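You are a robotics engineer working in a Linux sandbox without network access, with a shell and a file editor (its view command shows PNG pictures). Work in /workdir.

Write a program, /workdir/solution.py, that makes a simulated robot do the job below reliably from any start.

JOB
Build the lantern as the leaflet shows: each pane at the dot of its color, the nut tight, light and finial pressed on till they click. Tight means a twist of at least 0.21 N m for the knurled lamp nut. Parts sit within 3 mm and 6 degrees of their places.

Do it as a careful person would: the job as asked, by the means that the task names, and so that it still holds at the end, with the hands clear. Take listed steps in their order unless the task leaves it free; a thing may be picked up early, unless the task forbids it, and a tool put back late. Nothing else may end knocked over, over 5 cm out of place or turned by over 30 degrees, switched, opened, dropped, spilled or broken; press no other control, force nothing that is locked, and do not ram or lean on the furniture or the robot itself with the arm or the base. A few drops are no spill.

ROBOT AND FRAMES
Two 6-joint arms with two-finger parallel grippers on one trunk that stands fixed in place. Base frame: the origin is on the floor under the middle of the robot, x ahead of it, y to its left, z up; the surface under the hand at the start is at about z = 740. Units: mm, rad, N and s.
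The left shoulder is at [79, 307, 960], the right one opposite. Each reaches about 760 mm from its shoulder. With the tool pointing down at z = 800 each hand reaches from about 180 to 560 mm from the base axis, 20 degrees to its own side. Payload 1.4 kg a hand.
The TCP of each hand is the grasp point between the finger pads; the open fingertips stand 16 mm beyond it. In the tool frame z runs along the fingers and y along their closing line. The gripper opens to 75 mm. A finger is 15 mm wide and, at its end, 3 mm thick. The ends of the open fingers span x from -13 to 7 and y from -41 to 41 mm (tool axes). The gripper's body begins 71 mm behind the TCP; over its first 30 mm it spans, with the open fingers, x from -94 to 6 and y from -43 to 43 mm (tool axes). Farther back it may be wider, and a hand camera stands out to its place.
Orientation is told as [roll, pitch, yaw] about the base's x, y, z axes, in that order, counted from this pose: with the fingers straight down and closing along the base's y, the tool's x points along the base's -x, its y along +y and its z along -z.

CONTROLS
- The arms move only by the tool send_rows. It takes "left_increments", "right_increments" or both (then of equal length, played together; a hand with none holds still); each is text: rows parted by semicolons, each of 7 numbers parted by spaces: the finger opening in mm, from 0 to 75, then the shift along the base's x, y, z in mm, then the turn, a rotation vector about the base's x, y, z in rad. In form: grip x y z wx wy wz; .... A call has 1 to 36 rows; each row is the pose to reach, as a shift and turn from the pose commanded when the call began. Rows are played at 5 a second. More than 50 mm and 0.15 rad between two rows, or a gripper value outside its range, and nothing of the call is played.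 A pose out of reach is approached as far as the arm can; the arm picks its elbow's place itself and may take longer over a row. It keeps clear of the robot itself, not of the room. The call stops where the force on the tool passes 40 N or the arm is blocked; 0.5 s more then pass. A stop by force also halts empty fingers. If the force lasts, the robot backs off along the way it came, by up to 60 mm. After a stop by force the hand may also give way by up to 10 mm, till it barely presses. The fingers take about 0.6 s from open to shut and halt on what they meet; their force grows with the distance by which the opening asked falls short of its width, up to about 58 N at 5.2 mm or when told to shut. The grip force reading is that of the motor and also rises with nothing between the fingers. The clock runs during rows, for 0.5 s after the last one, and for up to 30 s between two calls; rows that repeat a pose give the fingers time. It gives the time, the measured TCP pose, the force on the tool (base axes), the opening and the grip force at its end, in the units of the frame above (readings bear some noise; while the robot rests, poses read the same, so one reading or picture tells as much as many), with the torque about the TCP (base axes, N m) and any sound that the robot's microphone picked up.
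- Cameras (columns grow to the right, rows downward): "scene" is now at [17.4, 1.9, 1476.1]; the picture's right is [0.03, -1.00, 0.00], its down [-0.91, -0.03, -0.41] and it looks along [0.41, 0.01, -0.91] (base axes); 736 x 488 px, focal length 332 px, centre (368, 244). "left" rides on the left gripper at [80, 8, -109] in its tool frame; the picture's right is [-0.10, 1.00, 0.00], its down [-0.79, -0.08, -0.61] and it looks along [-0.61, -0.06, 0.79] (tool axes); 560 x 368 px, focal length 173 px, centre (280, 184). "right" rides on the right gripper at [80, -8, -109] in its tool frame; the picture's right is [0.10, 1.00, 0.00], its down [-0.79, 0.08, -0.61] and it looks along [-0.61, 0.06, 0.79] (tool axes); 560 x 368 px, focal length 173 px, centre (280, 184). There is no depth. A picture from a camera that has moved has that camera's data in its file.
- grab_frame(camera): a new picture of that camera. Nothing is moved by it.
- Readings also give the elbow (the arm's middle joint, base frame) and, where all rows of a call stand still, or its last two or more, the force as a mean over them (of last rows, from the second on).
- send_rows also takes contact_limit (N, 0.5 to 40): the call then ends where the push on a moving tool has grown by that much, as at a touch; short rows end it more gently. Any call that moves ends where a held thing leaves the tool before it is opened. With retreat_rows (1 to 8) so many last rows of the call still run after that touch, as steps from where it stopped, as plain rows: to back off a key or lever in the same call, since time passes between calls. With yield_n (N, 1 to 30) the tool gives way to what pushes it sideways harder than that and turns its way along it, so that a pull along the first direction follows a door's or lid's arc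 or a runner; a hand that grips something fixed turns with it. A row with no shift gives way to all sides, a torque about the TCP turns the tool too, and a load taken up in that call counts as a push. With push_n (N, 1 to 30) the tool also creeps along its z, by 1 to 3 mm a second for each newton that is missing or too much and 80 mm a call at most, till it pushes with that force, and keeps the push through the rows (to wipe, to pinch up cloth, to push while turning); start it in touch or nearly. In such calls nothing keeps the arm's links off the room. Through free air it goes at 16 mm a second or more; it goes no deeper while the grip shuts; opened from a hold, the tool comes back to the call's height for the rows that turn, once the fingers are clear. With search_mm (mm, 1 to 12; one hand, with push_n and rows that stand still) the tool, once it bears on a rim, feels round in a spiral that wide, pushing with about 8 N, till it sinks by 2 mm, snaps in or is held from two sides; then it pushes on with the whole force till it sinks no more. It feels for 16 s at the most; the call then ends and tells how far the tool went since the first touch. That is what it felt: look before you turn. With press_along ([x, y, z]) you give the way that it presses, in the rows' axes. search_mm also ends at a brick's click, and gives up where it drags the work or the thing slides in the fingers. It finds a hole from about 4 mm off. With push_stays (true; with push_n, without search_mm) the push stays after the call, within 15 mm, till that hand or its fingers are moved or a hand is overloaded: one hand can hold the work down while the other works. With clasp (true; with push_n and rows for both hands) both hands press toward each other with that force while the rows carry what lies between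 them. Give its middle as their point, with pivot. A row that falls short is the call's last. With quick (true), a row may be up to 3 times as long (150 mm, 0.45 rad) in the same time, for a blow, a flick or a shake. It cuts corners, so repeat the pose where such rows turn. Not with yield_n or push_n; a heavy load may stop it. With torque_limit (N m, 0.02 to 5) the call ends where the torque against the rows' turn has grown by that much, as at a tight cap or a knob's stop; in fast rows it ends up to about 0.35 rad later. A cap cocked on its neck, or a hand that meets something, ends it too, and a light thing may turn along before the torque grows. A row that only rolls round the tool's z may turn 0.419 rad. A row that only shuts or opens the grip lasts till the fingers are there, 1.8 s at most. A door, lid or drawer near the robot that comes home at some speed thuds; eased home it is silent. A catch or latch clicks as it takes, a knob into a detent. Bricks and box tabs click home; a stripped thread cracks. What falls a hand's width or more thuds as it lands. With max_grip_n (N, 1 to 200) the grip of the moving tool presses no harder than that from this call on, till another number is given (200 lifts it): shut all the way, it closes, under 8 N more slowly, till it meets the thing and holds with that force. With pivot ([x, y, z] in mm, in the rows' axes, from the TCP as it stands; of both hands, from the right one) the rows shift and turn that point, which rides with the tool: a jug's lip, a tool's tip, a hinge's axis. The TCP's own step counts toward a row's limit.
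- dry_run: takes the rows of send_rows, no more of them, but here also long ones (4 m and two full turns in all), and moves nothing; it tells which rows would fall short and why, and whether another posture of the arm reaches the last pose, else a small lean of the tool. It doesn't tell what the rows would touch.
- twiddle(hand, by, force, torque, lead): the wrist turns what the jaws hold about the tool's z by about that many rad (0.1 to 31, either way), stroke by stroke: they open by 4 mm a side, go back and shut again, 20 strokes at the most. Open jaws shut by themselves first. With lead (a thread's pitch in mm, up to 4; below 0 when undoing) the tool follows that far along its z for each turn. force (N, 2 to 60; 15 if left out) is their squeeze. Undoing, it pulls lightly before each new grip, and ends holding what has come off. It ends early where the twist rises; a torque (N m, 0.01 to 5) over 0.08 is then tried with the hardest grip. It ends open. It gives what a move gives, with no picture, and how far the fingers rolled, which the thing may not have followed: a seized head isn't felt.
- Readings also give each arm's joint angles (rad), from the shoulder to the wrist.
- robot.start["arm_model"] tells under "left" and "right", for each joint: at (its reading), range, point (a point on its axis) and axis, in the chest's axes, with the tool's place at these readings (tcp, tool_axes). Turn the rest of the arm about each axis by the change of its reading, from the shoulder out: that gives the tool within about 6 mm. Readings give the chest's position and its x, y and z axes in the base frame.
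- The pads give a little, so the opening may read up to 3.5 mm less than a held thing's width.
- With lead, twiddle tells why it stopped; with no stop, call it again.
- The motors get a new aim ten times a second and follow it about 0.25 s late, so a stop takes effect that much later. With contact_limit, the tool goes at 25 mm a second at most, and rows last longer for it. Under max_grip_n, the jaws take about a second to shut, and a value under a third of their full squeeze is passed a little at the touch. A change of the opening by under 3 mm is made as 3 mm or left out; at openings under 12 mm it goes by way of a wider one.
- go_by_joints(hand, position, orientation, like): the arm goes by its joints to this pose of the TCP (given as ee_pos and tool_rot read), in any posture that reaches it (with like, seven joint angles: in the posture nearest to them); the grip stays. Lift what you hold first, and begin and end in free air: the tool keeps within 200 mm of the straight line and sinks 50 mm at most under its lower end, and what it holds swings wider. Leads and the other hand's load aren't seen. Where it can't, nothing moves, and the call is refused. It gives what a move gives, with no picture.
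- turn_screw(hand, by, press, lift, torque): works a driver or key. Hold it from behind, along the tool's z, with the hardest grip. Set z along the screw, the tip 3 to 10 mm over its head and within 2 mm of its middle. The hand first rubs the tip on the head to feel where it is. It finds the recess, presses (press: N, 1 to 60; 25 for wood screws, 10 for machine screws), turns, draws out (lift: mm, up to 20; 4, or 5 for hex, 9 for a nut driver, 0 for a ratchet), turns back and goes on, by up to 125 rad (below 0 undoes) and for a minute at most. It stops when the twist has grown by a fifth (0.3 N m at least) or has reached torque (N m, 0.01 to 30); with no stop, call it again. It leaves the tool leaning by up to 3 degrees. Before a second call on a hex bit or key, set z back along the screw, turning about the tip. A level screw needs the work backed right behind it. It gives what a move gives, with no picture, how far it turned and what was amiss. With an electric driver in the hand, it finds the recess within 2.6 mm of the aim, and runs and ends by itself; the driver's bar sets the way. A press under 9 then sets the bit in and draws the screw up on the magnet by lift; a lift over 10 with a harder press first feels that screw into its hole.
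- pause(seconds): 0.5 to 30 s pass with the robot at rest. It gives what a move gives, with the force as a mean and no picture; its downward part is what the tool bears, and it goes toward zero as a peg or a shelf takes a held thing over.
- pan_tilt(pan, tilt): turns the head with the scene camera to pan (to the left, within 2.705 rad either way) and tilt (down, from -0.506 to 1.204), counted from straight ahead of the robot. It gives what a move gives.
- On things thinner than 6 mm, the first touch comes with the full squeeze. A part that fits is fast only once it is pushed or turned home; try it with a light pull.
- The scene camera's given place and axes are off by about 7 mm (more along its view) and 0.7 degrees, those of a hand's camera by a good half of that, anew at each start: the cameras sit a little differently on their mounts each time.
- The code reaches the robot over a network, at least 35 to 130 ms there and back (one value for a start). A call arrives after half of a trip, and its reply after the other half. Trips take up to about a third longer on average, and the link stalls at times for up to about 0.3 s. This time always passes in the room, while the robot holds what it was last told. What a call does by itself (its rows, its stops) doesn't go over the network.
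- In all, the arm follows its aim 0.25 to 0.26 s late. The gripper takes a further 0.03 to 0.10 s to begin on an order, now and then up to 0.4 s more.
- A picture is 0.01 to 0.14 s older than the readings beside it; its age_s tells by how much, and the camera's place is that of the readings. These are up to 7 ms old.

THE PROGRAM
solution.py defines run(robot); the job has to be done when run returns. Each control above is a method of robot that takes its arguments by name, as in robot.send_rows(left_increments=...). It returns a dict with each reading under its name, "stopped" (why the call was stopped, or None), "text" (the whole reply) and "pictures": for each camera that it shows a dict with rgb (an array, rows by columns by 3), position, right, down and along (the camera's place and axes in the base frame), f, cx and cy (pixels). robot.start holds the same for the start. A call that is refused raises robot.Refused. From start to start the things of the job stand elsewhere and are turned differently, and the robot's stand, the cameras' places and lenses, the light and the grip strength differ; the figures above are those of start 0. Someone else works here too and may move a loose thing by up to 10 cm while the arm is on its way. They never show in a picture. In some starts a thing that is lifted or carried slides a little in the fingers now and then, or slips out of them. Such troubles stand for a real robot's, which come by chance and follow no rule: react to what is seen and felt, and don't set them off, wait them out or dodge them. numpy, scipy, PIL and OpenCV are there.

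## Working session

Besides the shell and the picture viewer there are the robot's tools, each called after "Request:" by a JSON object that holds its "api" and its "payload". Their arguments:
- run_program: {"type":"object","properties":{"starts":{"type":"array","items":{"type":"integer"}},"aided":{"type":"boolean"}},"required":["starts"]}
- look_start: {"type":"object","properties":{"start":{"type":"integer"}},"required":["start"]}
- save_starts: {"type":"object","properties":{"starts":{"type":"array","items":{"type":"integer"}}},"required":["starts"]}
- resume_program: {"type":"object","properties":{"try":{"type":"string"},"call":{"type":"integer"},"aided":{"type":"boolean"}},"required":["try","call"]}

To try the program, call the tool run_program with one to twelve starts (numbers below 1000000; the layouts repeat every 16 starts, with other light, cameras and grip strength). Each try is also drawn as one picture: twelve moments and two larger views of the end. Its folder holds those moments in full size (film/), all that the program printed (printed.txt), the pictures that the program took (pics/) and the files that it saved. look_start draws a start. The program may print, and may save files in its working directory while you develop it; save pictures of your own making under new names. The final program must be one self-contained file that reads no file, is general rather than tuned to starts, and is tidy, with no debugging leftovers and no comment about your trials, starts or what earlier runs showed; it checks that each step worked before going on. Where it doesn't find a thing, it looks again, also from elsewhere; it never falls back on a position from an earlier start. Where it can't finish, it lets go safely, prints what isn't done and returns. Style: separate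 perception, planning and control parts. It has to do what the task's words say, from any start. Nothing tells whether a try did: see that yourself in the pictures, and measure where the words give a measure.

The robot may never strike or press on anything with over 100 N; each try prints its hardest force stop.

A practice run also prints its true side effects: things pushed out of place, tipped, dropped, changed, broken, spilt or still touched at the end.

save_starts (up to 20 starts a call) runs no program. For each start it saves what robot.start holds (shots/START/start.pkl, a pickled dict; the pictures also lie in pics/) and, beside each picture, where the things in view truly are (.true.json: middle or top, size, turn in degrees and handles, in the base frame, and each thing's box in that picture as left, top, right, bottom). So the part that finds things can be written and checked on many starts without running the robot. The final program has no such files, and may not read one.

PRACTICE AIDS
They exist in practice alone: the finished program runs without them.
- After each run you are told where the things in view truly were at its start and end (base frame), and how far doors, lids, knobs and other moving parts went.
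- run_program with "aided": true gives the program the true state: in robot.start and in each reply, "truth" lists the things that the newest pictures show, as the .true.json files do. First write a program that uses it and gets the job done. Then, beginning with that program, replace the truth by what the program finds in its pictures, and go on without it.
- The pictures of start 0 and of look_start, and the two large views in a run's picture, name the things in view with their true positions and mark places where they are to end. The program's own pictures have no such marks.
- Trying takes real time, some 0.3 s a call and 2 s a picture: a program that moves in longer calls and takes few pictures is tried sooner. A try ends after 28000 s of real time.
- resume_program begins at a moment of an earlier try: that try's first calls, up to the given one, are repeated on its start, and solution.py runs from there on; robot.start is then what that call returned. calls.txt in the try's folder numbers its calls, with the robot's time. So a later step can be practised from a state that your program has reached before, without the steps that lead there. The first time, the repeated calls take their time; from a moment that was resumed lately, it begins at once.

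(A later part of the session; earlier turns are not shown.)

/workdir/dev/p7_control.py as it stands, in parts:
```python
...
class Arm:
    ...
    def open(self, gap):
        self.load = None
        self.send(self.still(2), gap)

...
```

```bash
cd /workdir; cat dev/p5b_find.py; sed -n 1,110p dev/p6_plan.py
```

```text
# =============================================================================
# Perception, part 3: finding things anywhere on the table.
# =============================================================================

def table_grid(spacing, low=(150, -620), high=(760, 540)):
    return np.array([(x, y, TABLE) for x in np.arange(low[0], high[0], spacing)
                     for y in np.arange(low[1], high[1], spacing)])


def ramp(values, low, high):
    return np.clip((values - low) / (high - low), 0, 1)


class Colours:
    """A view's pixels by colour, told from the colour of the bare table."""

    def __init__(self, view):
        logs = np.log(cv2.GaussianBlur(view.rgb.astype(np.float32), (0, 0), 0.7) + 8)
        tints = np.dstack([logs[..., 0] - logs[..., 1], logs[..., 2] - logs[..., 1], logs[..., 1]])
        local = apply(inverse(view.pose), table_grid(12, (220, -400), (600, 400)))
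        local = local[~view.blocked(local)]
        if len(local) > 20:
            samples = view.sample(tints, view.pixels(local))
            samples = samples[samples[:, 0] <= np.percentile(samples[:, 0], 50)]
            tints -= np.median(samples, axis=0)
        self.tints = tints[..., :2]
        red, blue, bright = np.moveaxis(tints, -1, 0)
        vivid = np.hypot(red, blue)
        grey = ramp(red + 0.5 * blue, 0.04, 0.11) * ramp(-vivid, -0.3, -0.22)
        self.maps = {"warm": ramp(red - 0.6 * blue, 0.2, 0.38) * ramp(-red, -0.9, -0.7),
                     "teal": ramp(-red, 0.25, 0.55) * ramp(blue, -0.15, 0.0),
                     "pale": grey,
                     "vivid": ramp(vivid, 0.16, 0.3)}
        self.bare = (vivid < 0.07) & (bright > -1.0)
        self.table = self._table_top()

    def _table_top(self):
        _, labels, sizes, _ = cv2.connectedComponentsWithStats(
            cv2.erode(self.bare.astype(np.uint8), np.ones((7, 7), np.uint8)))
        wide = np.flatnonzero(sizes[1:, cv2.CC_STAT_AREA] > 600) + 1
        mask = np.zeros(labels.shape, np.uint8)
        if len(wide):
            cv2.fillConvexPoly(mask, cv2.convexHull(cv2.findNonZero(np.isin(labels, wide).astype(np.uint8))), 1)
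        return cv2.dilate(mask, np.ones((7, 7), np.uint8)).astype(np.float32)


def silhouette(view, things, blockers=()):
    """A mask of the pixels that these things cover."""
    mask = np.zeros(view.rgb.shape[:2], np.uint8)
    back = inverse(view.pose)
    for shape, in_camera in [(thing.shape, back @ thing.pose) for thing in things] + [b[:2] for b in blockers]:
        for hull in shape.hulls:
            local = apply(in_camera, hull)
            ahead, behind = local[local[:, 2] > 10], local[local[:, 2] <= 10][:, None]
            if len(ahead):
                cuts = ahead + (behind - ahead) * (ahead[:, 2:] - 10) / (ahead - behind)[..., 2:]
                corners = (8 * view.pixels(np.vstack([ahead, *cuts]))).astype(np.int32)
                cv2.fillConvexPoly(mask, cv2.convexHull(corners), 1, shift=3)
    return mask


def grown(mask, pixels):
    return cv2.dilate(mask, cv2.getStructuringElement(cv2.MORPH_ELLIPSE, (2 * pixels + 1,) * 2))


def explained(view, things):
    """The pixels that are off the table, or show one of these things or the robot's hands."""
    return (grown(silhouette(view, things, view.blockers), 2) > 0) | (view.colours.table == 0)


def patches(view, kind, things, points):
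    """Which points lie by an unexplained patch of this kind's colour."""
    colour = (view.colours.maps[LOOKS[kind][0]] > 0.5) & ~explained(view, things)
    patch = grown(cv2.erode(colour.astype(np.uint8), np.ones((3, 3), np.uint8)), 7).astype(np.float32)
    return (view.sample(patch, view.project(points)) > 0.5) & ~view.blocked(apply(inverse(view.pose), points))


def overlap(view, group, colour, known):
    """How well (0 to 1) the group's silhouette matches a patch of its colour, where nothing else is known."""
    mask = silhouette(view, group)
    about = grown(mask, int(np.clip(math.sqrt(mask.sum()) / 4, 3, 10))) - mask
    inside, about = (mask > 0) & ~known, (about > 0) & ~known
    return float(colour[inside].sum() / (0.8 * inside.sum() + 0.2 * mask.sum() + colour[about].sum() + 1))


def proposals(view, colour, known, group, rest, period, count):
    """The places and turns on the table at which the group would best cover a patch of its colour."""
    shape = group[0].shape
    inner = np.vstack([apply(inverse(group[0].pose) @ thing.pose, thing.shape.inner[:24 if thing is group[0] else 4])
                       for thing in group])
    probes = np.vstack([inner, shape.middle + (inner - shape.middle) * np.clip(1 + 35 / shape.radius, 1.6, 2.6)])
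    spots = table_grid(np.clip(shape.radius / 4, 4, 16))
    spots = spots[view.inside(view.project(spots), 0) & (apply(inverse(view.pose), spots)[:, 2] > 30)]
    near = grown(colour * ~known, 2 if shape.radius < 40 else 20)
    spots = spots[(view.sample(view.colours.table, view.project(spots)) > 0.5)
                  & (view.sample(near, view.project(spots + UP * apply(rest, shape.middle)[2])) > 0.5)]
    if not len(spots):
        return []
    layers = np.dstack([colour * ~known, ~known]).astype(np.float32)
    layers[[0, -1]] = layers[:, [0, -1]] = 0
    yaws = np.arange(0, max(period, 1), 30 if shape.radius < 30 else 12) * DEG
    merits, chosen = [], []
    for yaw in yaws:
        found = view.sample(layers, view.project(spots[:, None] + apply(upright((0, 0, 0), yaw) @ rest, probes)))
        inside, outside = (part.mean(axis=1) for part in np.split(found, 2, axis=1))
        merits.append(inside[:, 0] / (0.7 * inside[:, 1] + 0.3) - 0.6 * outside[:, 0] / (0.7 * outside[:, 1] + 0.3))
    merits = np.array(merits)
    while len(chosen) < count and merits.max() > 0.25:
        turn, spot = np.unravel_index(merits.argmax(), merits.shape)
        chosen.append(upright(spots[spot], yaws[turn]) @ rest)
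        alike = np.abs(wrap(yaws - yaws[turn], max(period, 1) * DEG)) < (20 if shape.radius > 30 else 40) * DEG
        merits[np.ix_(alike, np.linalg.norm(spots - spots[spot], axis=1) < min(1.5 * shape.radius, 35))] = 0
    return chosen


Find = collections.namedtuple("Find", "score pose")


def search(view, group, things, rests, count=6):
    """Where on the table the view shows the group, best first; things are those already known."""
    radius = group[0].shape.radius
    colour = view.colours.maps[LOOKS[group[0].kind][0]]
    known, finds = explained(view, things), []
    for rest, period in rests:
        for pose in proposals(view, colour, known, group, rest, period, count):
            copies, about = moved(group, things, pose @ inverse(group[0].pose))
            motion, fit = locate([view], copies, about, np.clip(radius / 4, 6, 24),
                                 (period > 0) * 16 * DEG, (4, 4, 3, 0.01, 0.01, 0.1))
            match = overlap(view, moved(copies, [], motion)[0], colour, known)
            finds.append(Find(fit.quality(prior=8) * match, levelled(motion, pose) @ pose))
    return sorted(finds, key=lambda find: -find.score)


def weigh(finds, thing):
    """The finds, best first, with half the weight of the thing's hints from earlier views added; they become hints in turn."""
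    def alike(a, b):
        apart = length(apply(a.pose, thing.shape.middle) - apply(b.pose, thing.shape.middle))
        return apart < 15 and (b.score < 0 or a.pose[:3, 2] @ b.pose[:3, 2] > 0.5)

    finds = [find for k, find in enumerate(finds) if not any(alike(find, better) for better in finds[:k])]
    weighed = [Find(find.score + 0.5 * sum(hint.score for hint in thing.hints if alike(find, hint)), find.pose)
               for find in finds]
    thing.hints += [find for find in finds if find.score > 0.17]
    return sorted(weighed, key=lambda find: -find.score)


def levelled(motion, pose):
    """The part of a motion of something at pose that keeps it on the table."""
    end = (motion @ pose)[:3, 3]
    return turned_about(frame((*(end - pose[:3, 3])[:2], 0)), end, UP * rotation_vector(motion)[2])


def find_leaflet(view):
    """The pose at which the leaflet's border best has card inside and bare table outside."""
    def border(inset):
        foot = [(0.5 * inset, y, 0.86 * inset) for y in np.linspace(-190, 190, 10)]
        return np.array(foot + [(0.5 * up, side * (210 - inset), 0.86 * up) for side in (-1, 1) for up in (20, 50, 80)])

    spots = table_grid(8, (450, -350), (800, 350))
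    card, bare = view.colours.maps["pale"], view.colours.bare.astype(np.float32)
    best = Find(-1.0, None)
    for yaw in np.arange(-40, 41, 2.5) * DEG:
        inside, outside = (view.project(spots[:, None] + apply(upright((0, 0, 0), yaw), border(k))) for k in (9, -9))
        merits = (view.sample(card, inside) * view.sample(bare, outside)).mean(axis=1)
        if merits.max() > best.score:
            best = Find(merits.max(), upright(spots[merits.argmax()], yaw))
    return best.pose


def shows(view, points, things):
    """Which points the view has a free sight of."""
    return ~view.blocked(apply(inverse(view.pose), points)) & ~hidden_by(things, points, view.pose[:3, 3])


def hue_of(views, points, things):
    """The hue (rad) of the most vivid of these points, over the views that show them."""
    tints = np.vstack([view.sample(view.colours.tints, view.project(points[shows(view, points, things)])) for view in views])
    vivid = np.linalg.norm(tints, axis=1)
    return azimuth(tints[vivid >= np.median(vivid)].mean(axis=0)) if len(tints) else np.nan


def dot_hues(views, base, things):
    patch = at_height(regular_polygon(2.0, 6), 1.0)
    return np.array([hue_of(views, apply(base.pose, patch + heading(k * 60 * DEG) * DOT_RING), things) for k in range(6)])


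def pane_hues(views, panes, things):
    sheet = np.array([(x, 0, z) for x in range(-22, 23, 4) for z in range(58, 93, 4)], float)
    return np.array([hue_of(views, apply(pane.pose, sheet), [thing for thing in things if thing is not pane])
                     for pane in panes])


def match_hues(first, second):
    """For each of the first hues its partner among the second, and by how much the next best pairing is worse."""
    misses = np.nan_to_num(wrap(first[:, None] - second) ** 2)
    orders = np.array(list(itertools.permutations(range(len(second)))))
    costs = misses[np.arange(len(first)), orders].sum(axis=1)
    return orders[costs.argmin()], np.sort(costs)[1] - costs.min()


# =============================================================================
# Planning, part 1: what is where, and free paths.
# =============================================================================

SPOTS = table_grid(20, (160, -560), (690, 500))


class World:
    """Everything the arms have to keep clear of."""

    FAR = 40.0
    BETWEEN_ARMS = 32.0
    NOBODY = np.zeros((0, 3)), np.zeros(0)

    def __init__(self, arms):
        self.arms = arms
        self.things = [Thing("stand", np.eye(4))]
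        self.places = []
        self.bare = np.zeros(len(SPOTS), bool)
        self.mishaps = {arm: [] for arm in arms}

    def standing(self, ignore=()):
        """The things that are not in a hand."""
        held = [arm.load for arm in self.arms]
        return [thing for thing in self.things if thing not in held and thing not in ignore]

    def of_kind(self, kind):
        return [thing for thing in self.things if thing.kind == kind]

    def group(self, thing):
        """The fixture that the thing is or stands in, and all that stands in it."""
        fixture = thing.carrier or thing
        return [fixture] + [other for other in self.standing() if other.carrier is fixture]

    def is_free(self, place):
        return not any(thing.place is place for thing in self.things)

    def is_filled(self, place):
        return any(thing.place is place and thing.seated and thing.dot == place.dot for thing in self.things)

    def other(self, arm):
        return next(candidate for candidate in self.arms if candidate is not arm)

    def clearance(self, points, ignore=()):
        return np.min([thing.shape.clearance(apply(inverse(thing.pose), points)) for thing in self.standing(ignore)], axis=0)

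    def room(self, arm, angles, gap, load=None, ignore=(), others=None):
        """The least clearance of the arm at each set of joint angles.

        others are balls (centres, radii) that take the place of the other arm as it stands.
        """
        centres, radii = arm_balls(arm, angles, gap, load)
        gaps = np.minimum(centres[..., 2] - TABLE - radii, self.FAR)
        low, high = (centres - radii[:, None]).min(axis=(0, 1)), (centres + radii[:, None]).max(axis=(0, 1))
        for thing in self.standing(ignore):
            corners = apply(thing.pose, thing.shape.corners)
            if np.any(corners.min(axis=0) > high + self.FAR) or np.any(corners.max(axis=0) < low - self.FAR):
                continue
            local = apply(inverse(thing.pose), centres)
            beyond = np.maximum(thing.shape.bounds[0] - local, local - thing.shape.bounds[1])
            boxed = np.linalg.norm(np.maximum(beyond, 0), axis=-1)
            near = boxed - radii < gaps
            if near.any():
                distance = np.maximum(thing.shape.clearance(local[near]), np.where(boxed > 0, boxed, -1e6)[near])
                gaps[near] = np.minimum(gaps[near], distance - np.broadcast_to(radii, near.shape)[near])
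        room = np.minimum(gaps.min(axis=1), arm.model.linkage.body_clearance(angles) - 1)
        if others is None:
            other = self.other(arm)
            others = arm_balls(other, other.angles, other.gap, other.carried)
        points = others[0].reshape(-1, 3)
        sizes = np.broadcast_to(others[1] + self.BETWEEN_ARMS, others[0].shape[:-1]).ravel()
        near = np.all((points + sizes[:, None] > low - self.FAR) & (points - sizes[:, None] < high + self.FAR), axis=1)
        if near.any():
            room = np.minimum(room, [(cdist(pose, points[near]) - sizes[near] - radii[:, None]).min() for pose in centres])
        return room


def move_all(group, motion):
    for thing in group:
        thing.pose = motion @ thing.pose


def arm_balls(arm, angles, gap, load=None):
    """Centres (poses x balls x 3) and radii of balls that fill the arm; load is (shape, pose in the tool)."""
    tool, joints = arm.model.chain(np.atleast_2d(angles))
    balls = Hand.balls(round(gap))
    if load:
        balls = np.vstack([balls, np.c_[apply(load[1], load[0].balls[:, :3]), load[0].balls[:, 3]]])
    hand = balls[:, :3] @ tool[:, :3, :3].transpose(0, 2, 1) + tool[:, None, :3, 3]
    root, shoulder, elbow, wrist, centre, _ = np.moveaxis(joints, 1, 0)
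    outward = unit(np.cross(centre - wrist, np.cross(UP, shoulder - root)))
    forearm = [elbow + share * (wrist - elbow) for share in (0.0, 0.25, 0.5, 0.75, 1.0)]
    motor = [centre, (wrist + centre) / 2 + 45 * outward, centre + 50 * outward, centre + 78 * outward]
    return np.concatenate([hand, np.stack(forearm + motor, axis=1)], axis=1), np.r_[balls[:, 3], [50] * 5, 45, [40] * 3]


def column(pose, rise, spacing=15.0):
    """The pose and copies of it straight above, up to rise."""
    return np.array([shifted(pose, UP * z) for z in np.linspace(0, rise, math.ceil(rise / spacing) + 1)])


def plan_route(world, arm, goal, gap, others=None, wanted=18.0):
    """Finely sampled legs of joint angles from where the arm is to the tool pose goal, or None.

    Away from its ends the route also keeps above small things that may have been moved unseen.
    """
    rng = np.random.default_rng(0)
    root = arm.model.linkage.root
```

```bash
cd /workdir; python tmp/blocks.py 032 | grep -E " (post|tube|finial) " | cut -c1-175 | head -44
```

```text
2_start29 629 finial right 1.83 tilt 85.0 g10 al [-0.17 0.25 -0.52] sank [ 1.2  3.  12.8] felt [-2.2  6.7  4.2] ok
2_start34 773 finial right 0.94 tilt 55.0 g10 al [0.11 0.31 0.7 ] sank [7.3 6.  8.8] felt [4.2 7.2 4.7] BLOCK at [6.08 6.66 4.24]
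2_start38 595 finial right 1.62 tilt 80.0 g10 al [-0.15 -0.41 0.51] sank [2.4 4.7 9.4] felt [2.4 4.9 4.3] ok
2_start34 240 post left 0.3 tilt 35.0 g16 al [0.61 -0.48 0.24] sank [ 1.3 -1.7 13.4] felt [ 3.8 -4.3 -2.5] ok
2_start42 162 post right 1.33 tilt 40.0 g16 al [-0.08 -0.01 0.38] sank [-0.1  1.9 16.6] felt [ 3.   5.  -0.1] ok
2_start32 93 tube right 0.47 tilt 60.0 g6 al [-0.45 0.31 0.42] sank [6.  5.5 6.1] felt [6.6 9.2 0.9] BLOCK t [7.05 3.87 6.28]
2_start32 121 tube right 0.47 tilt 60.0 g6 al [-0.04 -1.09 -1.82] sank [4.7 4.  6.6] felt [ 5.9  8.2 -0.7] BLOCK at [4.69 5.88 0.69]
2_start32 141 tube right 0.47 tilt 60.0 g6 al [-0.24 -0.26 0.2 ] sank [5.7 4.4 7. ] felt [ 5.8  7.4 -0.9] BLOCK at [4.4 5.19 1.1 ]
2_start32 154 tube right 0.47 tilt 60.0 g6 al [-0.03 -1.05 -0.05] sank [4.4 3.6 7.6] felt [1.2 3.3 1.2] ok
2_start35 88 tube right 0.84 tilt 60.0 g6 al [-0.01 0.39 1.87] sank [2.9 7.2 6.5] felt [3.5 8.7 4.6] BLOCK t [6.11 2.67 8.88]
2_start35 103 tube right 0.84 tilt 60.0 g6 al [-0.48 -0.58 -0.29] sank [1.1 5.1 6.3] felt [ 1.2 12.8  2.7] BLOCK at [3.43 9.43 5.39]
2_start35 141 tube right 0.84 tilt 60.0 g6 al [-2.47 -1.68 -2.54] sank [0.5 1.8 5. ] felt [ 0.2  7.5 -7.5] BLOCK at [2.33 5.96 -7.66]
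2_start35 197 tube right 1.73 tilt 60.0 g6 al [0.16 0.64 -1.48] sank [1.8 6.4 5.8] felt [ 0.  12.7  4. ] BLOCK at [1.96 7.97 7.54]
2_start35 222 tube right 1.73 tilt 60.0 g6 al [-0.17 -0.22 -0.05] sank [2.2 5.1 5. ] felt [-0.6  7.1 -2.6] ok
```

```bash
cd /workdir; ls shots | tr '\n' ' '; python - <<'E'
import json,glob,collections,numpy as np
D=collections.defaultdict(list)
for f in glob.glob('shots/*/pics/*scene*.true.json'):
    j=json.load(open(f))
    for t in (j if isinstance(j,list) else j.get('things',j)):
        p=t.get('middle') or t.get('top')
        D[t['name'].replace('red ','').replace('green ','')].append(p)
for k,v in D.items(): v=np.array(v); print(k,len(v),v.min(0).round(),v.max(0).round())
E
sed -n 110,450p dev/p6_plan.py
```

```text
0 1 10 11 12 13 14 15 2 3 4 5 6 7 8 9     root = arm.model.linkage.root
    near = [via for end in (arm.pose, goal)
            for via in (*column(end, 210, 35)[1:], *(end @ frame(-UP * back) for back in (40, 90)))]
    far = [tool_pose(root + heading(turn) * rng.uniform(180, 480) + UP * rng.uniform(0, 170),
                     turn + rng.uniform(-1, 1), rng.uniform(0, 1.1)) for turn in arm.side * rng.uniform(-1.3, 1.1, 60)]
    nodes, margin = arm.model.joints(np.array([arm.pose, goal] + near + far))
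    if margin[1] < 0:
        return None
    nodes[0], margin[:2] = arm.angles, 1.0
    tolls = np.where(np.arange(len(nodes)) < 2 + len(near), 45.0, 130.0)[margin > 0.08]
    nodes = nodes[margin > 0.08]

    def free(angles):
        centres, radii = arm_balls(arm, angles, gap, arm.carried)
        return np.c_[world.room(arm, angles, gap, arm.carried, others=others), (centres[..., 2] - radii).min(axis=1) - TABLE]

    room = free(nodes)
    if room[1, 0] < 2:
        return None
    keep = (room[:, 0] > np.minimum(wanted, room[:2, 0].min() - 1)) | (np.arange(len(nodes)) < 2)
    nodes, room, tolls = nodes[keep], room[keep], tolls[keep]
    marks = np.c_[arm.model.tool(nodes)[:, :3, 3], 200 * nodes]
    cost, legs = cdist(marks, marks) + tolls + tolls[:, None], {}
    for _ in range(400):
        distance, previous = dijkstra(cost, indices=1, return_predecessors=True)
        if not np.isfinite(distance[0]):
            break
        stops = [0]
        while stops[-1] != 1:
            stops.append(previous[stops[-1]])
        for a, b in zip(stops, stops[1:]):
            if (a, b) not in legs:
                leg = np.linspace(nodes[a], nodes[b], math.ceil(length(marks[a] - marks[b]) / 22) + 5)
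                off = cdist(arm.model.tool(leg)[:, :2, 3], marks[:2, :2])
                needed = (room[:2] - 2 + np.maximum(off - 3, 0)[..., None] * (0.2, 0.5)).min(axis=1)
                if np.any(free(leg) < np.minimum(needed, (wanted, 70))):
                    cost[a, b] = cost[b, a] = np.inf
                    break
                legs[a, b] = leg
        else:
            return [legs[pair] for pair in zip(stops, stops[1:])]
    return None


def plan_routes(world, goals, gaps):
    """Routes for one or both arms, in an order in which they could go one after the other; or None."""
    for order in itertools.permutations(goals):
        routes, others = {}, None
        for arm in order:
            routes[arm] = plan_route(world, arm, goals[arm], gaps[arm], others)
            if routes[arm] is None:
                break
            others = arm_balls(arm, routes[arm][-1][-1], gaps[arm], arm.carried)
        else:
            return routes
    return None


def distances_between(first, second):
    """The clearance between two arms, for each pose of the one and each of the other; both are given as balls."""
    sizes = first[1][:, None] + second[1] + World.BETWEEN_ARMS
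    return np.array([[(cdist(a, b) - sizes).min() for b in second[0]] for a in first[0]])


def least_delay(first, second):
    """By how many rows the second of two arms has to wait; each is given as the balls along its track."""
    gaps = distances_between(first, second)
    needed = min(15.0, gaps[-1].min(), gaps[:, 0].min())
    rows = np.arange(sum(gaps.shape))[:, None]
    for delay in range(len(gaps)):
        if gaps[np.clip(rows + (-2, -1, 0, 1), 0, len(gaps) - 1), np.clip(rows - delay, 0, gaps.shape[1] - 1)].min() >= needed:
            return delay
    return len(gaps)


# =============================================================================
# Planning, part 2: grips, moves and viewpoints.
# =============================================================================

Grip = collections.namedtuple("Grip", "pose width cost")
Move = collections.namedtuple("Move", "cost arm thing grip tool place spin aim")
Strokes = collections.namedtuple("Strokes", "arm grip low high door")
NO_MOVE = Move(np.inf, *[None] * 7)
HOVER, SWING_GAP = 45.0, 58.0


def opening(grip):
    return min(grip.width + 22, Hand.OPEN)


def grip_at(kind, yaw, tilt, shift=(0, 0, 0), skew=0.0):
    """The pose of the tool in the part's axes."""
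    handling = HANDLING[kind]
    return frame(UP * handling.height + shift, (skew, 0, 0)) @ tool_pose((0, 0, 0), yaw, tilt) \
        @ frame((0, 0, handling.beyond - Hand.LEVELS[0]))


@functools.lru_cache
def grips_of(kind, rough=False):
    handling = HANDLING[kind]
    return [Grip(grip_at(kind, way.yaw * DEG, tilt * DEG, way.shift, way.skew * DEG), way.width or handling.width,
                 way.cost + abs(abs(tilt) - 90 if rough else tilt - handling.tilt) / 40)
            for way in (ROUGH_WAYS if rough else WAYS).get(kind, [Way()])
            for tilt in ([*range(-140, -30, 10), *range(40, 150, 10)] if rough else range(-120, 125, 5))]


def posture_cost(angles, margin):
    """Postures near a limit, with a twisted wrist, or far out or across are the less accurate ones."""
    cost = 4 * np.maximum(0, 0.35 - margin) + 0.15 * (angles[..., 4:] ** 2).sum(axis=-1)
    cost += np.maximum(0, angles[..., 1] - 0.6) + np.maximum(0, np.abs(angles[..., 0]) - 0.9)
    return np.where(margin > 0.08, cost, np.inf)


class Reach:
    """The ways for one arm to have a part at one pose, and to go straight up from there, in each of some grips.

    Ways that are like one in which the arm has had a mishap cost more.
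    """

    def __init__(self, world, arm, thing, pose, rise, grips=None):
        self.world, self.arm, self.thing, self.pose, self.rise = world, arm, thing, pose, rise
        self.grips = grips or grips_of(thing.kind)
        turns = HANDLING[thing.kind].turns
        spins = np.array([upright((0, 0, 0), k * 2 * math.pi / turns) for k in range(turns)])
        self.tools = pose @ spins @ np.array([grip.pose for grip in self.grips])[:, None]
        angles, margin = arm.model.joints(np.stack([self.tools, frame(UP * rise) @ self.tools]))
        slant = np.abs(self.tools[..., 2, 1])
        self.costs = posture_cost(angles[0], margin.min(axis=0)) + np.where(slant < 0.2, 20 * slant, np.inf)
        for mishap in world.mishaps[arm]:
            near = np.linalg.norm((self.tools - mishap)[..., :2, 3], axis=-1) < 25
            alike = (self.tools * mishap)[..., :3, :3].sum(axis=(-1, -2)) > 1 + 2 * math.cos(20 * DEG)
            self.costs += 0.8 * (near & alike)
        self.bounds = self.costs.min(axis=1)
        self.known = {}

    def best(self, index):
        """Cost and tool pose of the best way that is free in this grip."""
        if index not in self.known:
            self.known[index] = np.inf, None
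            for turn in np.argsort(self.costs[index]):
                cost, tool = self.costs[index, turn], self.tools[index, turn]
                if cost >= min(self.known[index][0], 12):
                    break
                path = self.arm.model.joints(column(shifted(tool, UP * 4), self.rise - 4))[0]
                room = np.min([self.world.room(self.arm, path, gap, ignore=[self.thing], others=World.NOBODY)
                               for gap in (self.grips[index].width, opening(self.grips[index]))], axis=0)
                cost += 0.1 * max(0, 14 - room[1:].min()) + 0.3 * max(0, 4 - room[0]) + 3 * self.hidden(tool)
                if room[0] > 2.5 and room[1:].min() > 3.5 and cost < self.known[index][0]:
                    self.known[index] = cost, tool
        return self.known[index]

    def hidden(self, tool):
        """The share of the part that things apart from its own fixture would hide from the hand's camera."""
        points, eye = apply(self.pose, self.thing.shape.inner), apply(tool, self.arm.model.mount()[:3, 3])
        others = [thing for thing in self.world.standing([self.thing]) if not thing.place and thing.kind not in RACKS]
        return np.mean([hidden_by(others, points, eye + UP * height) for height in (9, HOVER)])


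def lift_for(thing):
    return max(HOVER, thing.place.entry + 20 if thing.place else 0)


def reaches(world, thing, pose, rise, grips=None):
    return [Reach(world, arm, thing, pose, rise, grips) for arm in world.arms]


def cheapest_move(picks, puts, place, limit=np.inf):
    """The best way, if it costs less than limit, to take a part as in one of the picks and set it down as in the puts."""
    puts = {put.arm: put for put in puts}
    costs = np.array([grip.cost for grip in picks[0].grips])
    bounds = np.array([costs + pick.bounds + puts[pick.arm].bounds for pick in picks])
    best = NO_MOVE._replace(cost=limit)
    for which, index in zip(*np.unravel_index(np.argsort(bounds, axis=None), bounds.shape)):
        if bounds[which, index] >= best.cost:
            break
        pick = picks[which]
        grip, (cost, tool) = pick.grips[index], puts[pick.arm].best(index)
        cost += grip.cost
        if cost + pick.bounds[index] < best.cost and cost + pick.best(index)[0] < best.cost:
            best = Move(cost + pick.best(index)[0], pick.arm, pick.thing, grip, pick.best(index)[1],
                        place, inverse(place.pose) @ tool @ inverse(grip.pose), place)
    return best if best.arm else NO_MOVE


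def table_places(world, thing, near, count=4):
    """Places on bare table for the part, in the ways it can rest there."""
    size = thing.shape.radius
    about = cdist(SPOTS, SPOTS) < size + 35
    free = (about & world.bare).sum(axis=1) >= 0.85 * about.sum(axis=1).max()
    free &= world.clearance(SPOTS + UP * 5, [thing]) > size + 45
    costs, places = np.where(free, np.linalg.norm((SPOTS - near)[:, :2], axis=1), np.inf), []
    rest, period = LOOKS[thing.kind][1][0]
    while len(places) < count * max(1, period // 45) and np.isfinite(costs.min()):
        spot = SPOTS[costs.argmin()]
        costs[np.linalg.norm(SPOTS - spot, axis=1) < 90] = np.inf
        for yaw in np.arange(max(1, period // 45)) * 45 * DEG:
            pose = upright((0, 0, 0), yaw) @ rest
            places.append(Place(thing.kind, shifted(pose, spot - apply(pose, thing.shape.middle) * (1, 1, 0))))
    return places


def plan_move(world, things, places, spare):
    """The next move toward filling the places, the hardest one first.

    Where no arm can both take a part and set it in, it first goes to one of the spare places or onto the table.
    """
    picks = {thing: reaches(world, thing, thing.pose, lift_for(thing)) for thing in things}
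    options = []
    for place in places:
        fitting = [thing for thing in things if thing.dot == place.dot]
        puts = reaches(world, fitting[0], place.pose, place.entry + 25)
        options.append((cheapest_move([pick for thing in fitting for pick in picks[thing]], puts, place), place, puts, fitting))
    best, place, puts, fitting = max(options, key=lambda option: option[0].cost)
    for thing in fitting:
        for on_table, rough, worth in ((False, False, 3.0), (True, False, 6.0), (True, True, 30.0)):
            if best.cost > worth:
                stages = table_places(world, thing, (thing.middle + place.pose[:3, 3]) / 2) if on_table else spare
                takes = reaches(world, thing, thing.pose, lift_for(thing), grips_of(thing.kind, True)) if rough else picks[thing]
                best = staged_move(world, takes, [stage for stage in stages if stage is not place], puts, place, best)
    return best


def staged_move(world, picks, stages, puts, place, best):
    """The first of two moves that bring a part to its place by way of one of the stages, if they beat the best so far."""
    thing = picks[0].thing
    grips = [grip for index, grip in enumerate(picks[0].grips) if stages and any(
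        grip.cost + pick.bounds[index] < best.cost and pick.best(index)[1] is not None for pick in picks)]
    if grips:
        picks = reaches(world, thing, thing.pose, lift_for(thing), grips)
        for stage in stages:
            first = cheapest_move(picks, reaches(world, thing, stage.pose, stage.entry + 25, grips), stage, best.cost - 1.5)
            if first.arm:
                onward = reaches(world, thing, stage.pose, max(HOVER, stage.entry + 20))
                cost = first.cost + 1.5 + cheapest_move(onward, puts, place, best.cost - first.cost - 1.5).cost
                best = first._replace(cost=cost, aim=place) if cost < best.cost else best
    return best


def plan_press(world, thing):
    """The most upright grip in which a hand can press on a part that stands in its place."""
    grips = [grip._replace(cost=4 * math.acos(-grip.pose[2, 2])) for grip in grips_of(thing.kind)]
    ways = reaches(world, thing, thing.pose, HOVER, grips)
    return cheapest_move(ways, ways, thing.place)


def plan_strokes(world, nut):
    """How the nut can be turned farthest in one go, or None."""
    headings, best = np.arange(-180, 181, 5) * DEG, (0.0, None)
    for arm, tilt in itertools.product(world.arms, range(15, 50, 5)):
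        grip = grip_at("nut", 0.0, tilt * DEG, UP)
        tools = np.array([upright(nut.pose[:3, 3], a) @ grip for a in headings])
        angles, margin = arm.model.joints(tools)
        free, above = margin > 0.1, arm.model.joints(frame(UP * HOVER) @ tools)[1]
        if free.any():
            free[free] = world.room(arm, angles[free], SWING_GAP, ignore=[nut], others=World.NOBODY) > 1.5
        ends = np.flatnonzero(np.diff(np.r_[0, free, 0])).reshape(-1, 2)
        for low, high in zip(headings[ends[:, 0]], headings[ends[:, 1] - 1]):
            spare = max(0.0, high - low - 205 * DEG) / 2
            merit = high - low - 2 * spare - abs(tilt - 20) * DEG
            doors = np.where((headings >= low) & (headings <= high), above, -1)
            if merit > best[0] and doors.max() > 0.08:
                best = merit, Strokes(arm, grip, low + spare, high - spare, headings[doors.argmax()])
    return best[1]


def viewpoints(world, arm, points, ray_cost, distances, downs, others=None):
    """Tool poses from which the hand's camera has the points in view, best first.

    ray_cost rates a direction of the line of sight; downs are the depressions (degrees) to try.
    """
    target, mount = points.mean(axis=0), arm.model.mount()
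    line = target - (arm.pose @ mount)[:3, 3]
    rays, tools, costs, ray_of = [unit(line)], [arm.pose], [max(length(line), min(distances)) / 100 - 0.5], [0]
    for turn, down in itertools.product(np.arange(-140, 141, 20) * DEG, np.array(downs) * DEG):
        rays.append(heading(turn) * math.cos(down) - UP * math.sin(down))
        for aside, above in itertools.product((-0.7, -0.35, 0.0, 0.35, 0.7), (0.15, 0.45)):
            tool = tool_pose((0, 0, 0), turn + aside, 53 * DEG - down + above)
            for distance in distances:
                tools.append(shifted(tool, target - rays[-1] * distance - tool[:3, :3] @ mount[:3, 3]))
                costs.append(distance / 100 + 0.3 * abs(aside))
                ray_of.append(len(rays) - 1)
    angles, margin = arm.model.joints(np.array(tools))
    usable = np.flatnonzero((margin > 0.08) & (np.array(costs) < max(distances) / 100 + 0.25))
    rated = {ray: ray_cost(rays[ray]) for ray in {ray_of[k] for k in usable}}
    costs = np.array(costs) + 4 * np.maximum(0, 0.25 - margin) + 0.2 * np.abs(angles - arm.angles).max(axis=1)
    for k in sorted(usable, key=lambda k: costs[k] + rated[ray_of[k]]):
        if np.isfinite(rated[ray_of[k]]) and in_view(arm, tools[k], points) \
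                and world.room(arm, angles[k], arm.gap, arm.carried, others=others)[0] > 20:
            yield tools[k]


def in_view(arm, tool, points):
    """Whether the points are in the hand camera's picture, and clear of its own fingers."""
    local = apply(inverse(tool @ arm.model.mount()), points)
    return np.all(np.abs(local[:, :2]) < local[:, 2:] * (1.3, 0.85)) and not np.any(
        Hand.shape(arm.side, round(arm.gap)).hides(apply(inverse(tool), points), arm.model.mount()[:3, 3], 3.0))


def watch_spots(world, arm, tool, place):
    """Where the other hand's camera best sees what the worker's own cannot: how far off the held part's tip is."""
    entering = shifted(tool, UP * (place.entry + 4))
    held = Thing(arm.load.kind, entering @ arm.in_tool)
    hand = Hand.shape(arm.side, round(arm.gap))
    things = world.standing() + [Thing("hand", entering @ frame((x, 0, 3)), hand) for x in (-4, 4)]
    tip = apply(held.pose, place.tip)
    depth = unit(tip - (entering @ arm.model.mount())[:3, 3])

    def ray_cost(ray):
        points, tangents = visible_edges([held], things, tip - ray * 170)
        weights = 1 / (1 + (np.linalg.norm(points - tip, axis=1) / 30) ** 2)
        gain = weights @ (unit(np.cross(ray, tangents)) @ depth) ** 2
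        return -1.2 * math.log(gain) + abs(ray[2] + 0.45) if gain > 1.5 else np.inf

    swept = arm_balls(arm, arm.model.joints(column(tool, max(place.entry + 25, HOVER), 40))[0], arm.gap + 20, arm.carried)
    points = tip + np.array(list(itertools.product((-12, 12), (-12, 12), (-35, 15))))
    return viewpoints(world, world.other(arm), points, ray_cost, (150, 190, 240, 300), (15, 28, 40, 55), swept)


def look_spots(world, arm, point):
    """Where the hand's camera has a close and free view down on a point."""
    def ray_cost(ray):
        return np.inf if hidden_by(world.standing(), point[None], point - ray * 250)[0] else abs(ray[2] + 0.85)

    points = point + np.array(list(itertools.product((-30, 30), (-30, 30), (0,))))
    return viewpoints(world, arm, points, ray_cost, (200, 260, 330), (40, 55, 70), World.NOBODY)


def calibration_spots(arm, base):
    """Poses in quite different postures, from which the hand's camera sees the base."""
    centre = base.pose[:3, 3]
    radial = azimuth(centre - arm.model.linkage.root)
    for back, up, aside, tilt in ((60, 236, 0, 25), (40, 226, -50, 25), (40, 226, 50, 25), (0, 226, 0, 45), (130, 216, 0, 5),
                                  (100, 166, -40, 30), (90, 136, -60, 15), (90, 136, 0, 45), (90, 136, 60, 15),
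                                  (100, 166, 40, 30)):
        tools = np.array([tool_pose(centre - heading(radial + aside * DEG / 2) * (back + more) + UP * up,
                                    radial + aside * DEG, tilt * DEG) for more in range(0, 140, 20)])
        yield tools[arm.model.joints(tools)[1] > 0.08]


def rest_pose(arm):
    return tool_pose((230, 400 * arm.side, 1030), 20 * DEG * arm.side, 25 * DEG)Traceback (most recent call last):
  File "<stdin>", line 8, in <module>
    return umr_minimum(a, axis, None, out, keepdims, initial, where)
TypeError: '<=' not supported between instances of 'NoneType' and 'NoneType'
```

```bash
cd /workdir; python - <<'E'
import json,glob,collections,numpy as np
D=collections.defaultdict(list)
fs=glob.glob('shots/*/pics/*scene*.true.json'); print(str(json.load(open(fs[0])))[:400])
for f in fs:
    j=json.load(open(f))
    for t in (j if isinstance(j,list) else j.get('things',j)):
        p=next((v for k,v in t.items() if k.startswith(('middle','top'))),None)
        if p: D[t['name'].split()[-1]].append(p)
for k,v in D.items(): v=np.array(v); print(k,len(v),v.min(0).round(),v.max(0).round())
E
cat dev/events.py; cat dev/mall.sh; cat dev/mrun.py
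```

```text
{'time_s': 0.0, 'things': [{'name': 'diffuser tube', 'centre': [256.0, 72.0, 770.0], 'size': [38.0, 38.0, 60.0], 'yaw': 62.0, 'tilt': 0, 'foot_top_z': [740.0, 800.0], 'box': [361, 248, 380, 274]}, {'name': 'lantern post', 'centre': [456.0, 362.0, 807.0], 'size': [19.0, 22.0, 120.0], 'yaw': -78.0, 'tilt': 0, 'foot_top_z': [747.0, 867.0], 'box': [259, 125, 279, 160]}, {'name': 'lantern post', 'centr
EV['n']=lambda lay,seed:None
#!/bin/bash
# mall.sh mode layouts...
cd /workdir; m=$1; shift
printf '%s\n' "$@" | timeout 575 xargs -P 2 -n 1 python dev/mrun.py $m 2>&1 | sort -n | cut -c1-${W:-500}
import sys,os; sys.path.insert(0,'/workdir/dev')
os.environ['OMP_NUM_THREADS']=os.environ['OPENBLAS_NUM_THREADS']='1'
from lib import *
exec(compile(open('/workdir/dev/mock.py').read(),'/workdir/dev/mock.py','exec'))
import lib,contextlib
lib.note=note
EV={}
exec(open('/workdir/dev/events.py').read())
mode=sys.argv[1]; Job.PATIENCE=int(os.environ.get("PAT",Job.PATIENCE))
for lay in sys.argv[2:]:
    lay,seed=(list(map(int,lay.split(':')))+[0])[:2]
    d=f'/workdir/mruns/{mode}{lay:02d}_{seed}'; os.makedirs(d,exist_ok=True); os.chdir(d); t0=time.time()
    for f in glob.glob('*.png')+glob.glob('*.pkl'): os.remove(f)
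    m=Mock(lay,seed,EV[mode](lay,seed),d if os.environ.get('PICS') else None); r=begin(m); r.f=open(os.devnull,'wb')
    with open('printed.txt','w') as f, contextlib.redirect_stdout(f):
        try: job=Job(r); job.prepare(); job.build(); job.finish()
        except Exception: print(' '.join(traceback.format_exc().splitlines()[-4:]))
    print(lay,m.verdict(),'wall %.0f'%(time.time()-t0),[l.strip() for l in open('printed.txt') if not l.startswith('done')],flush=True)
```

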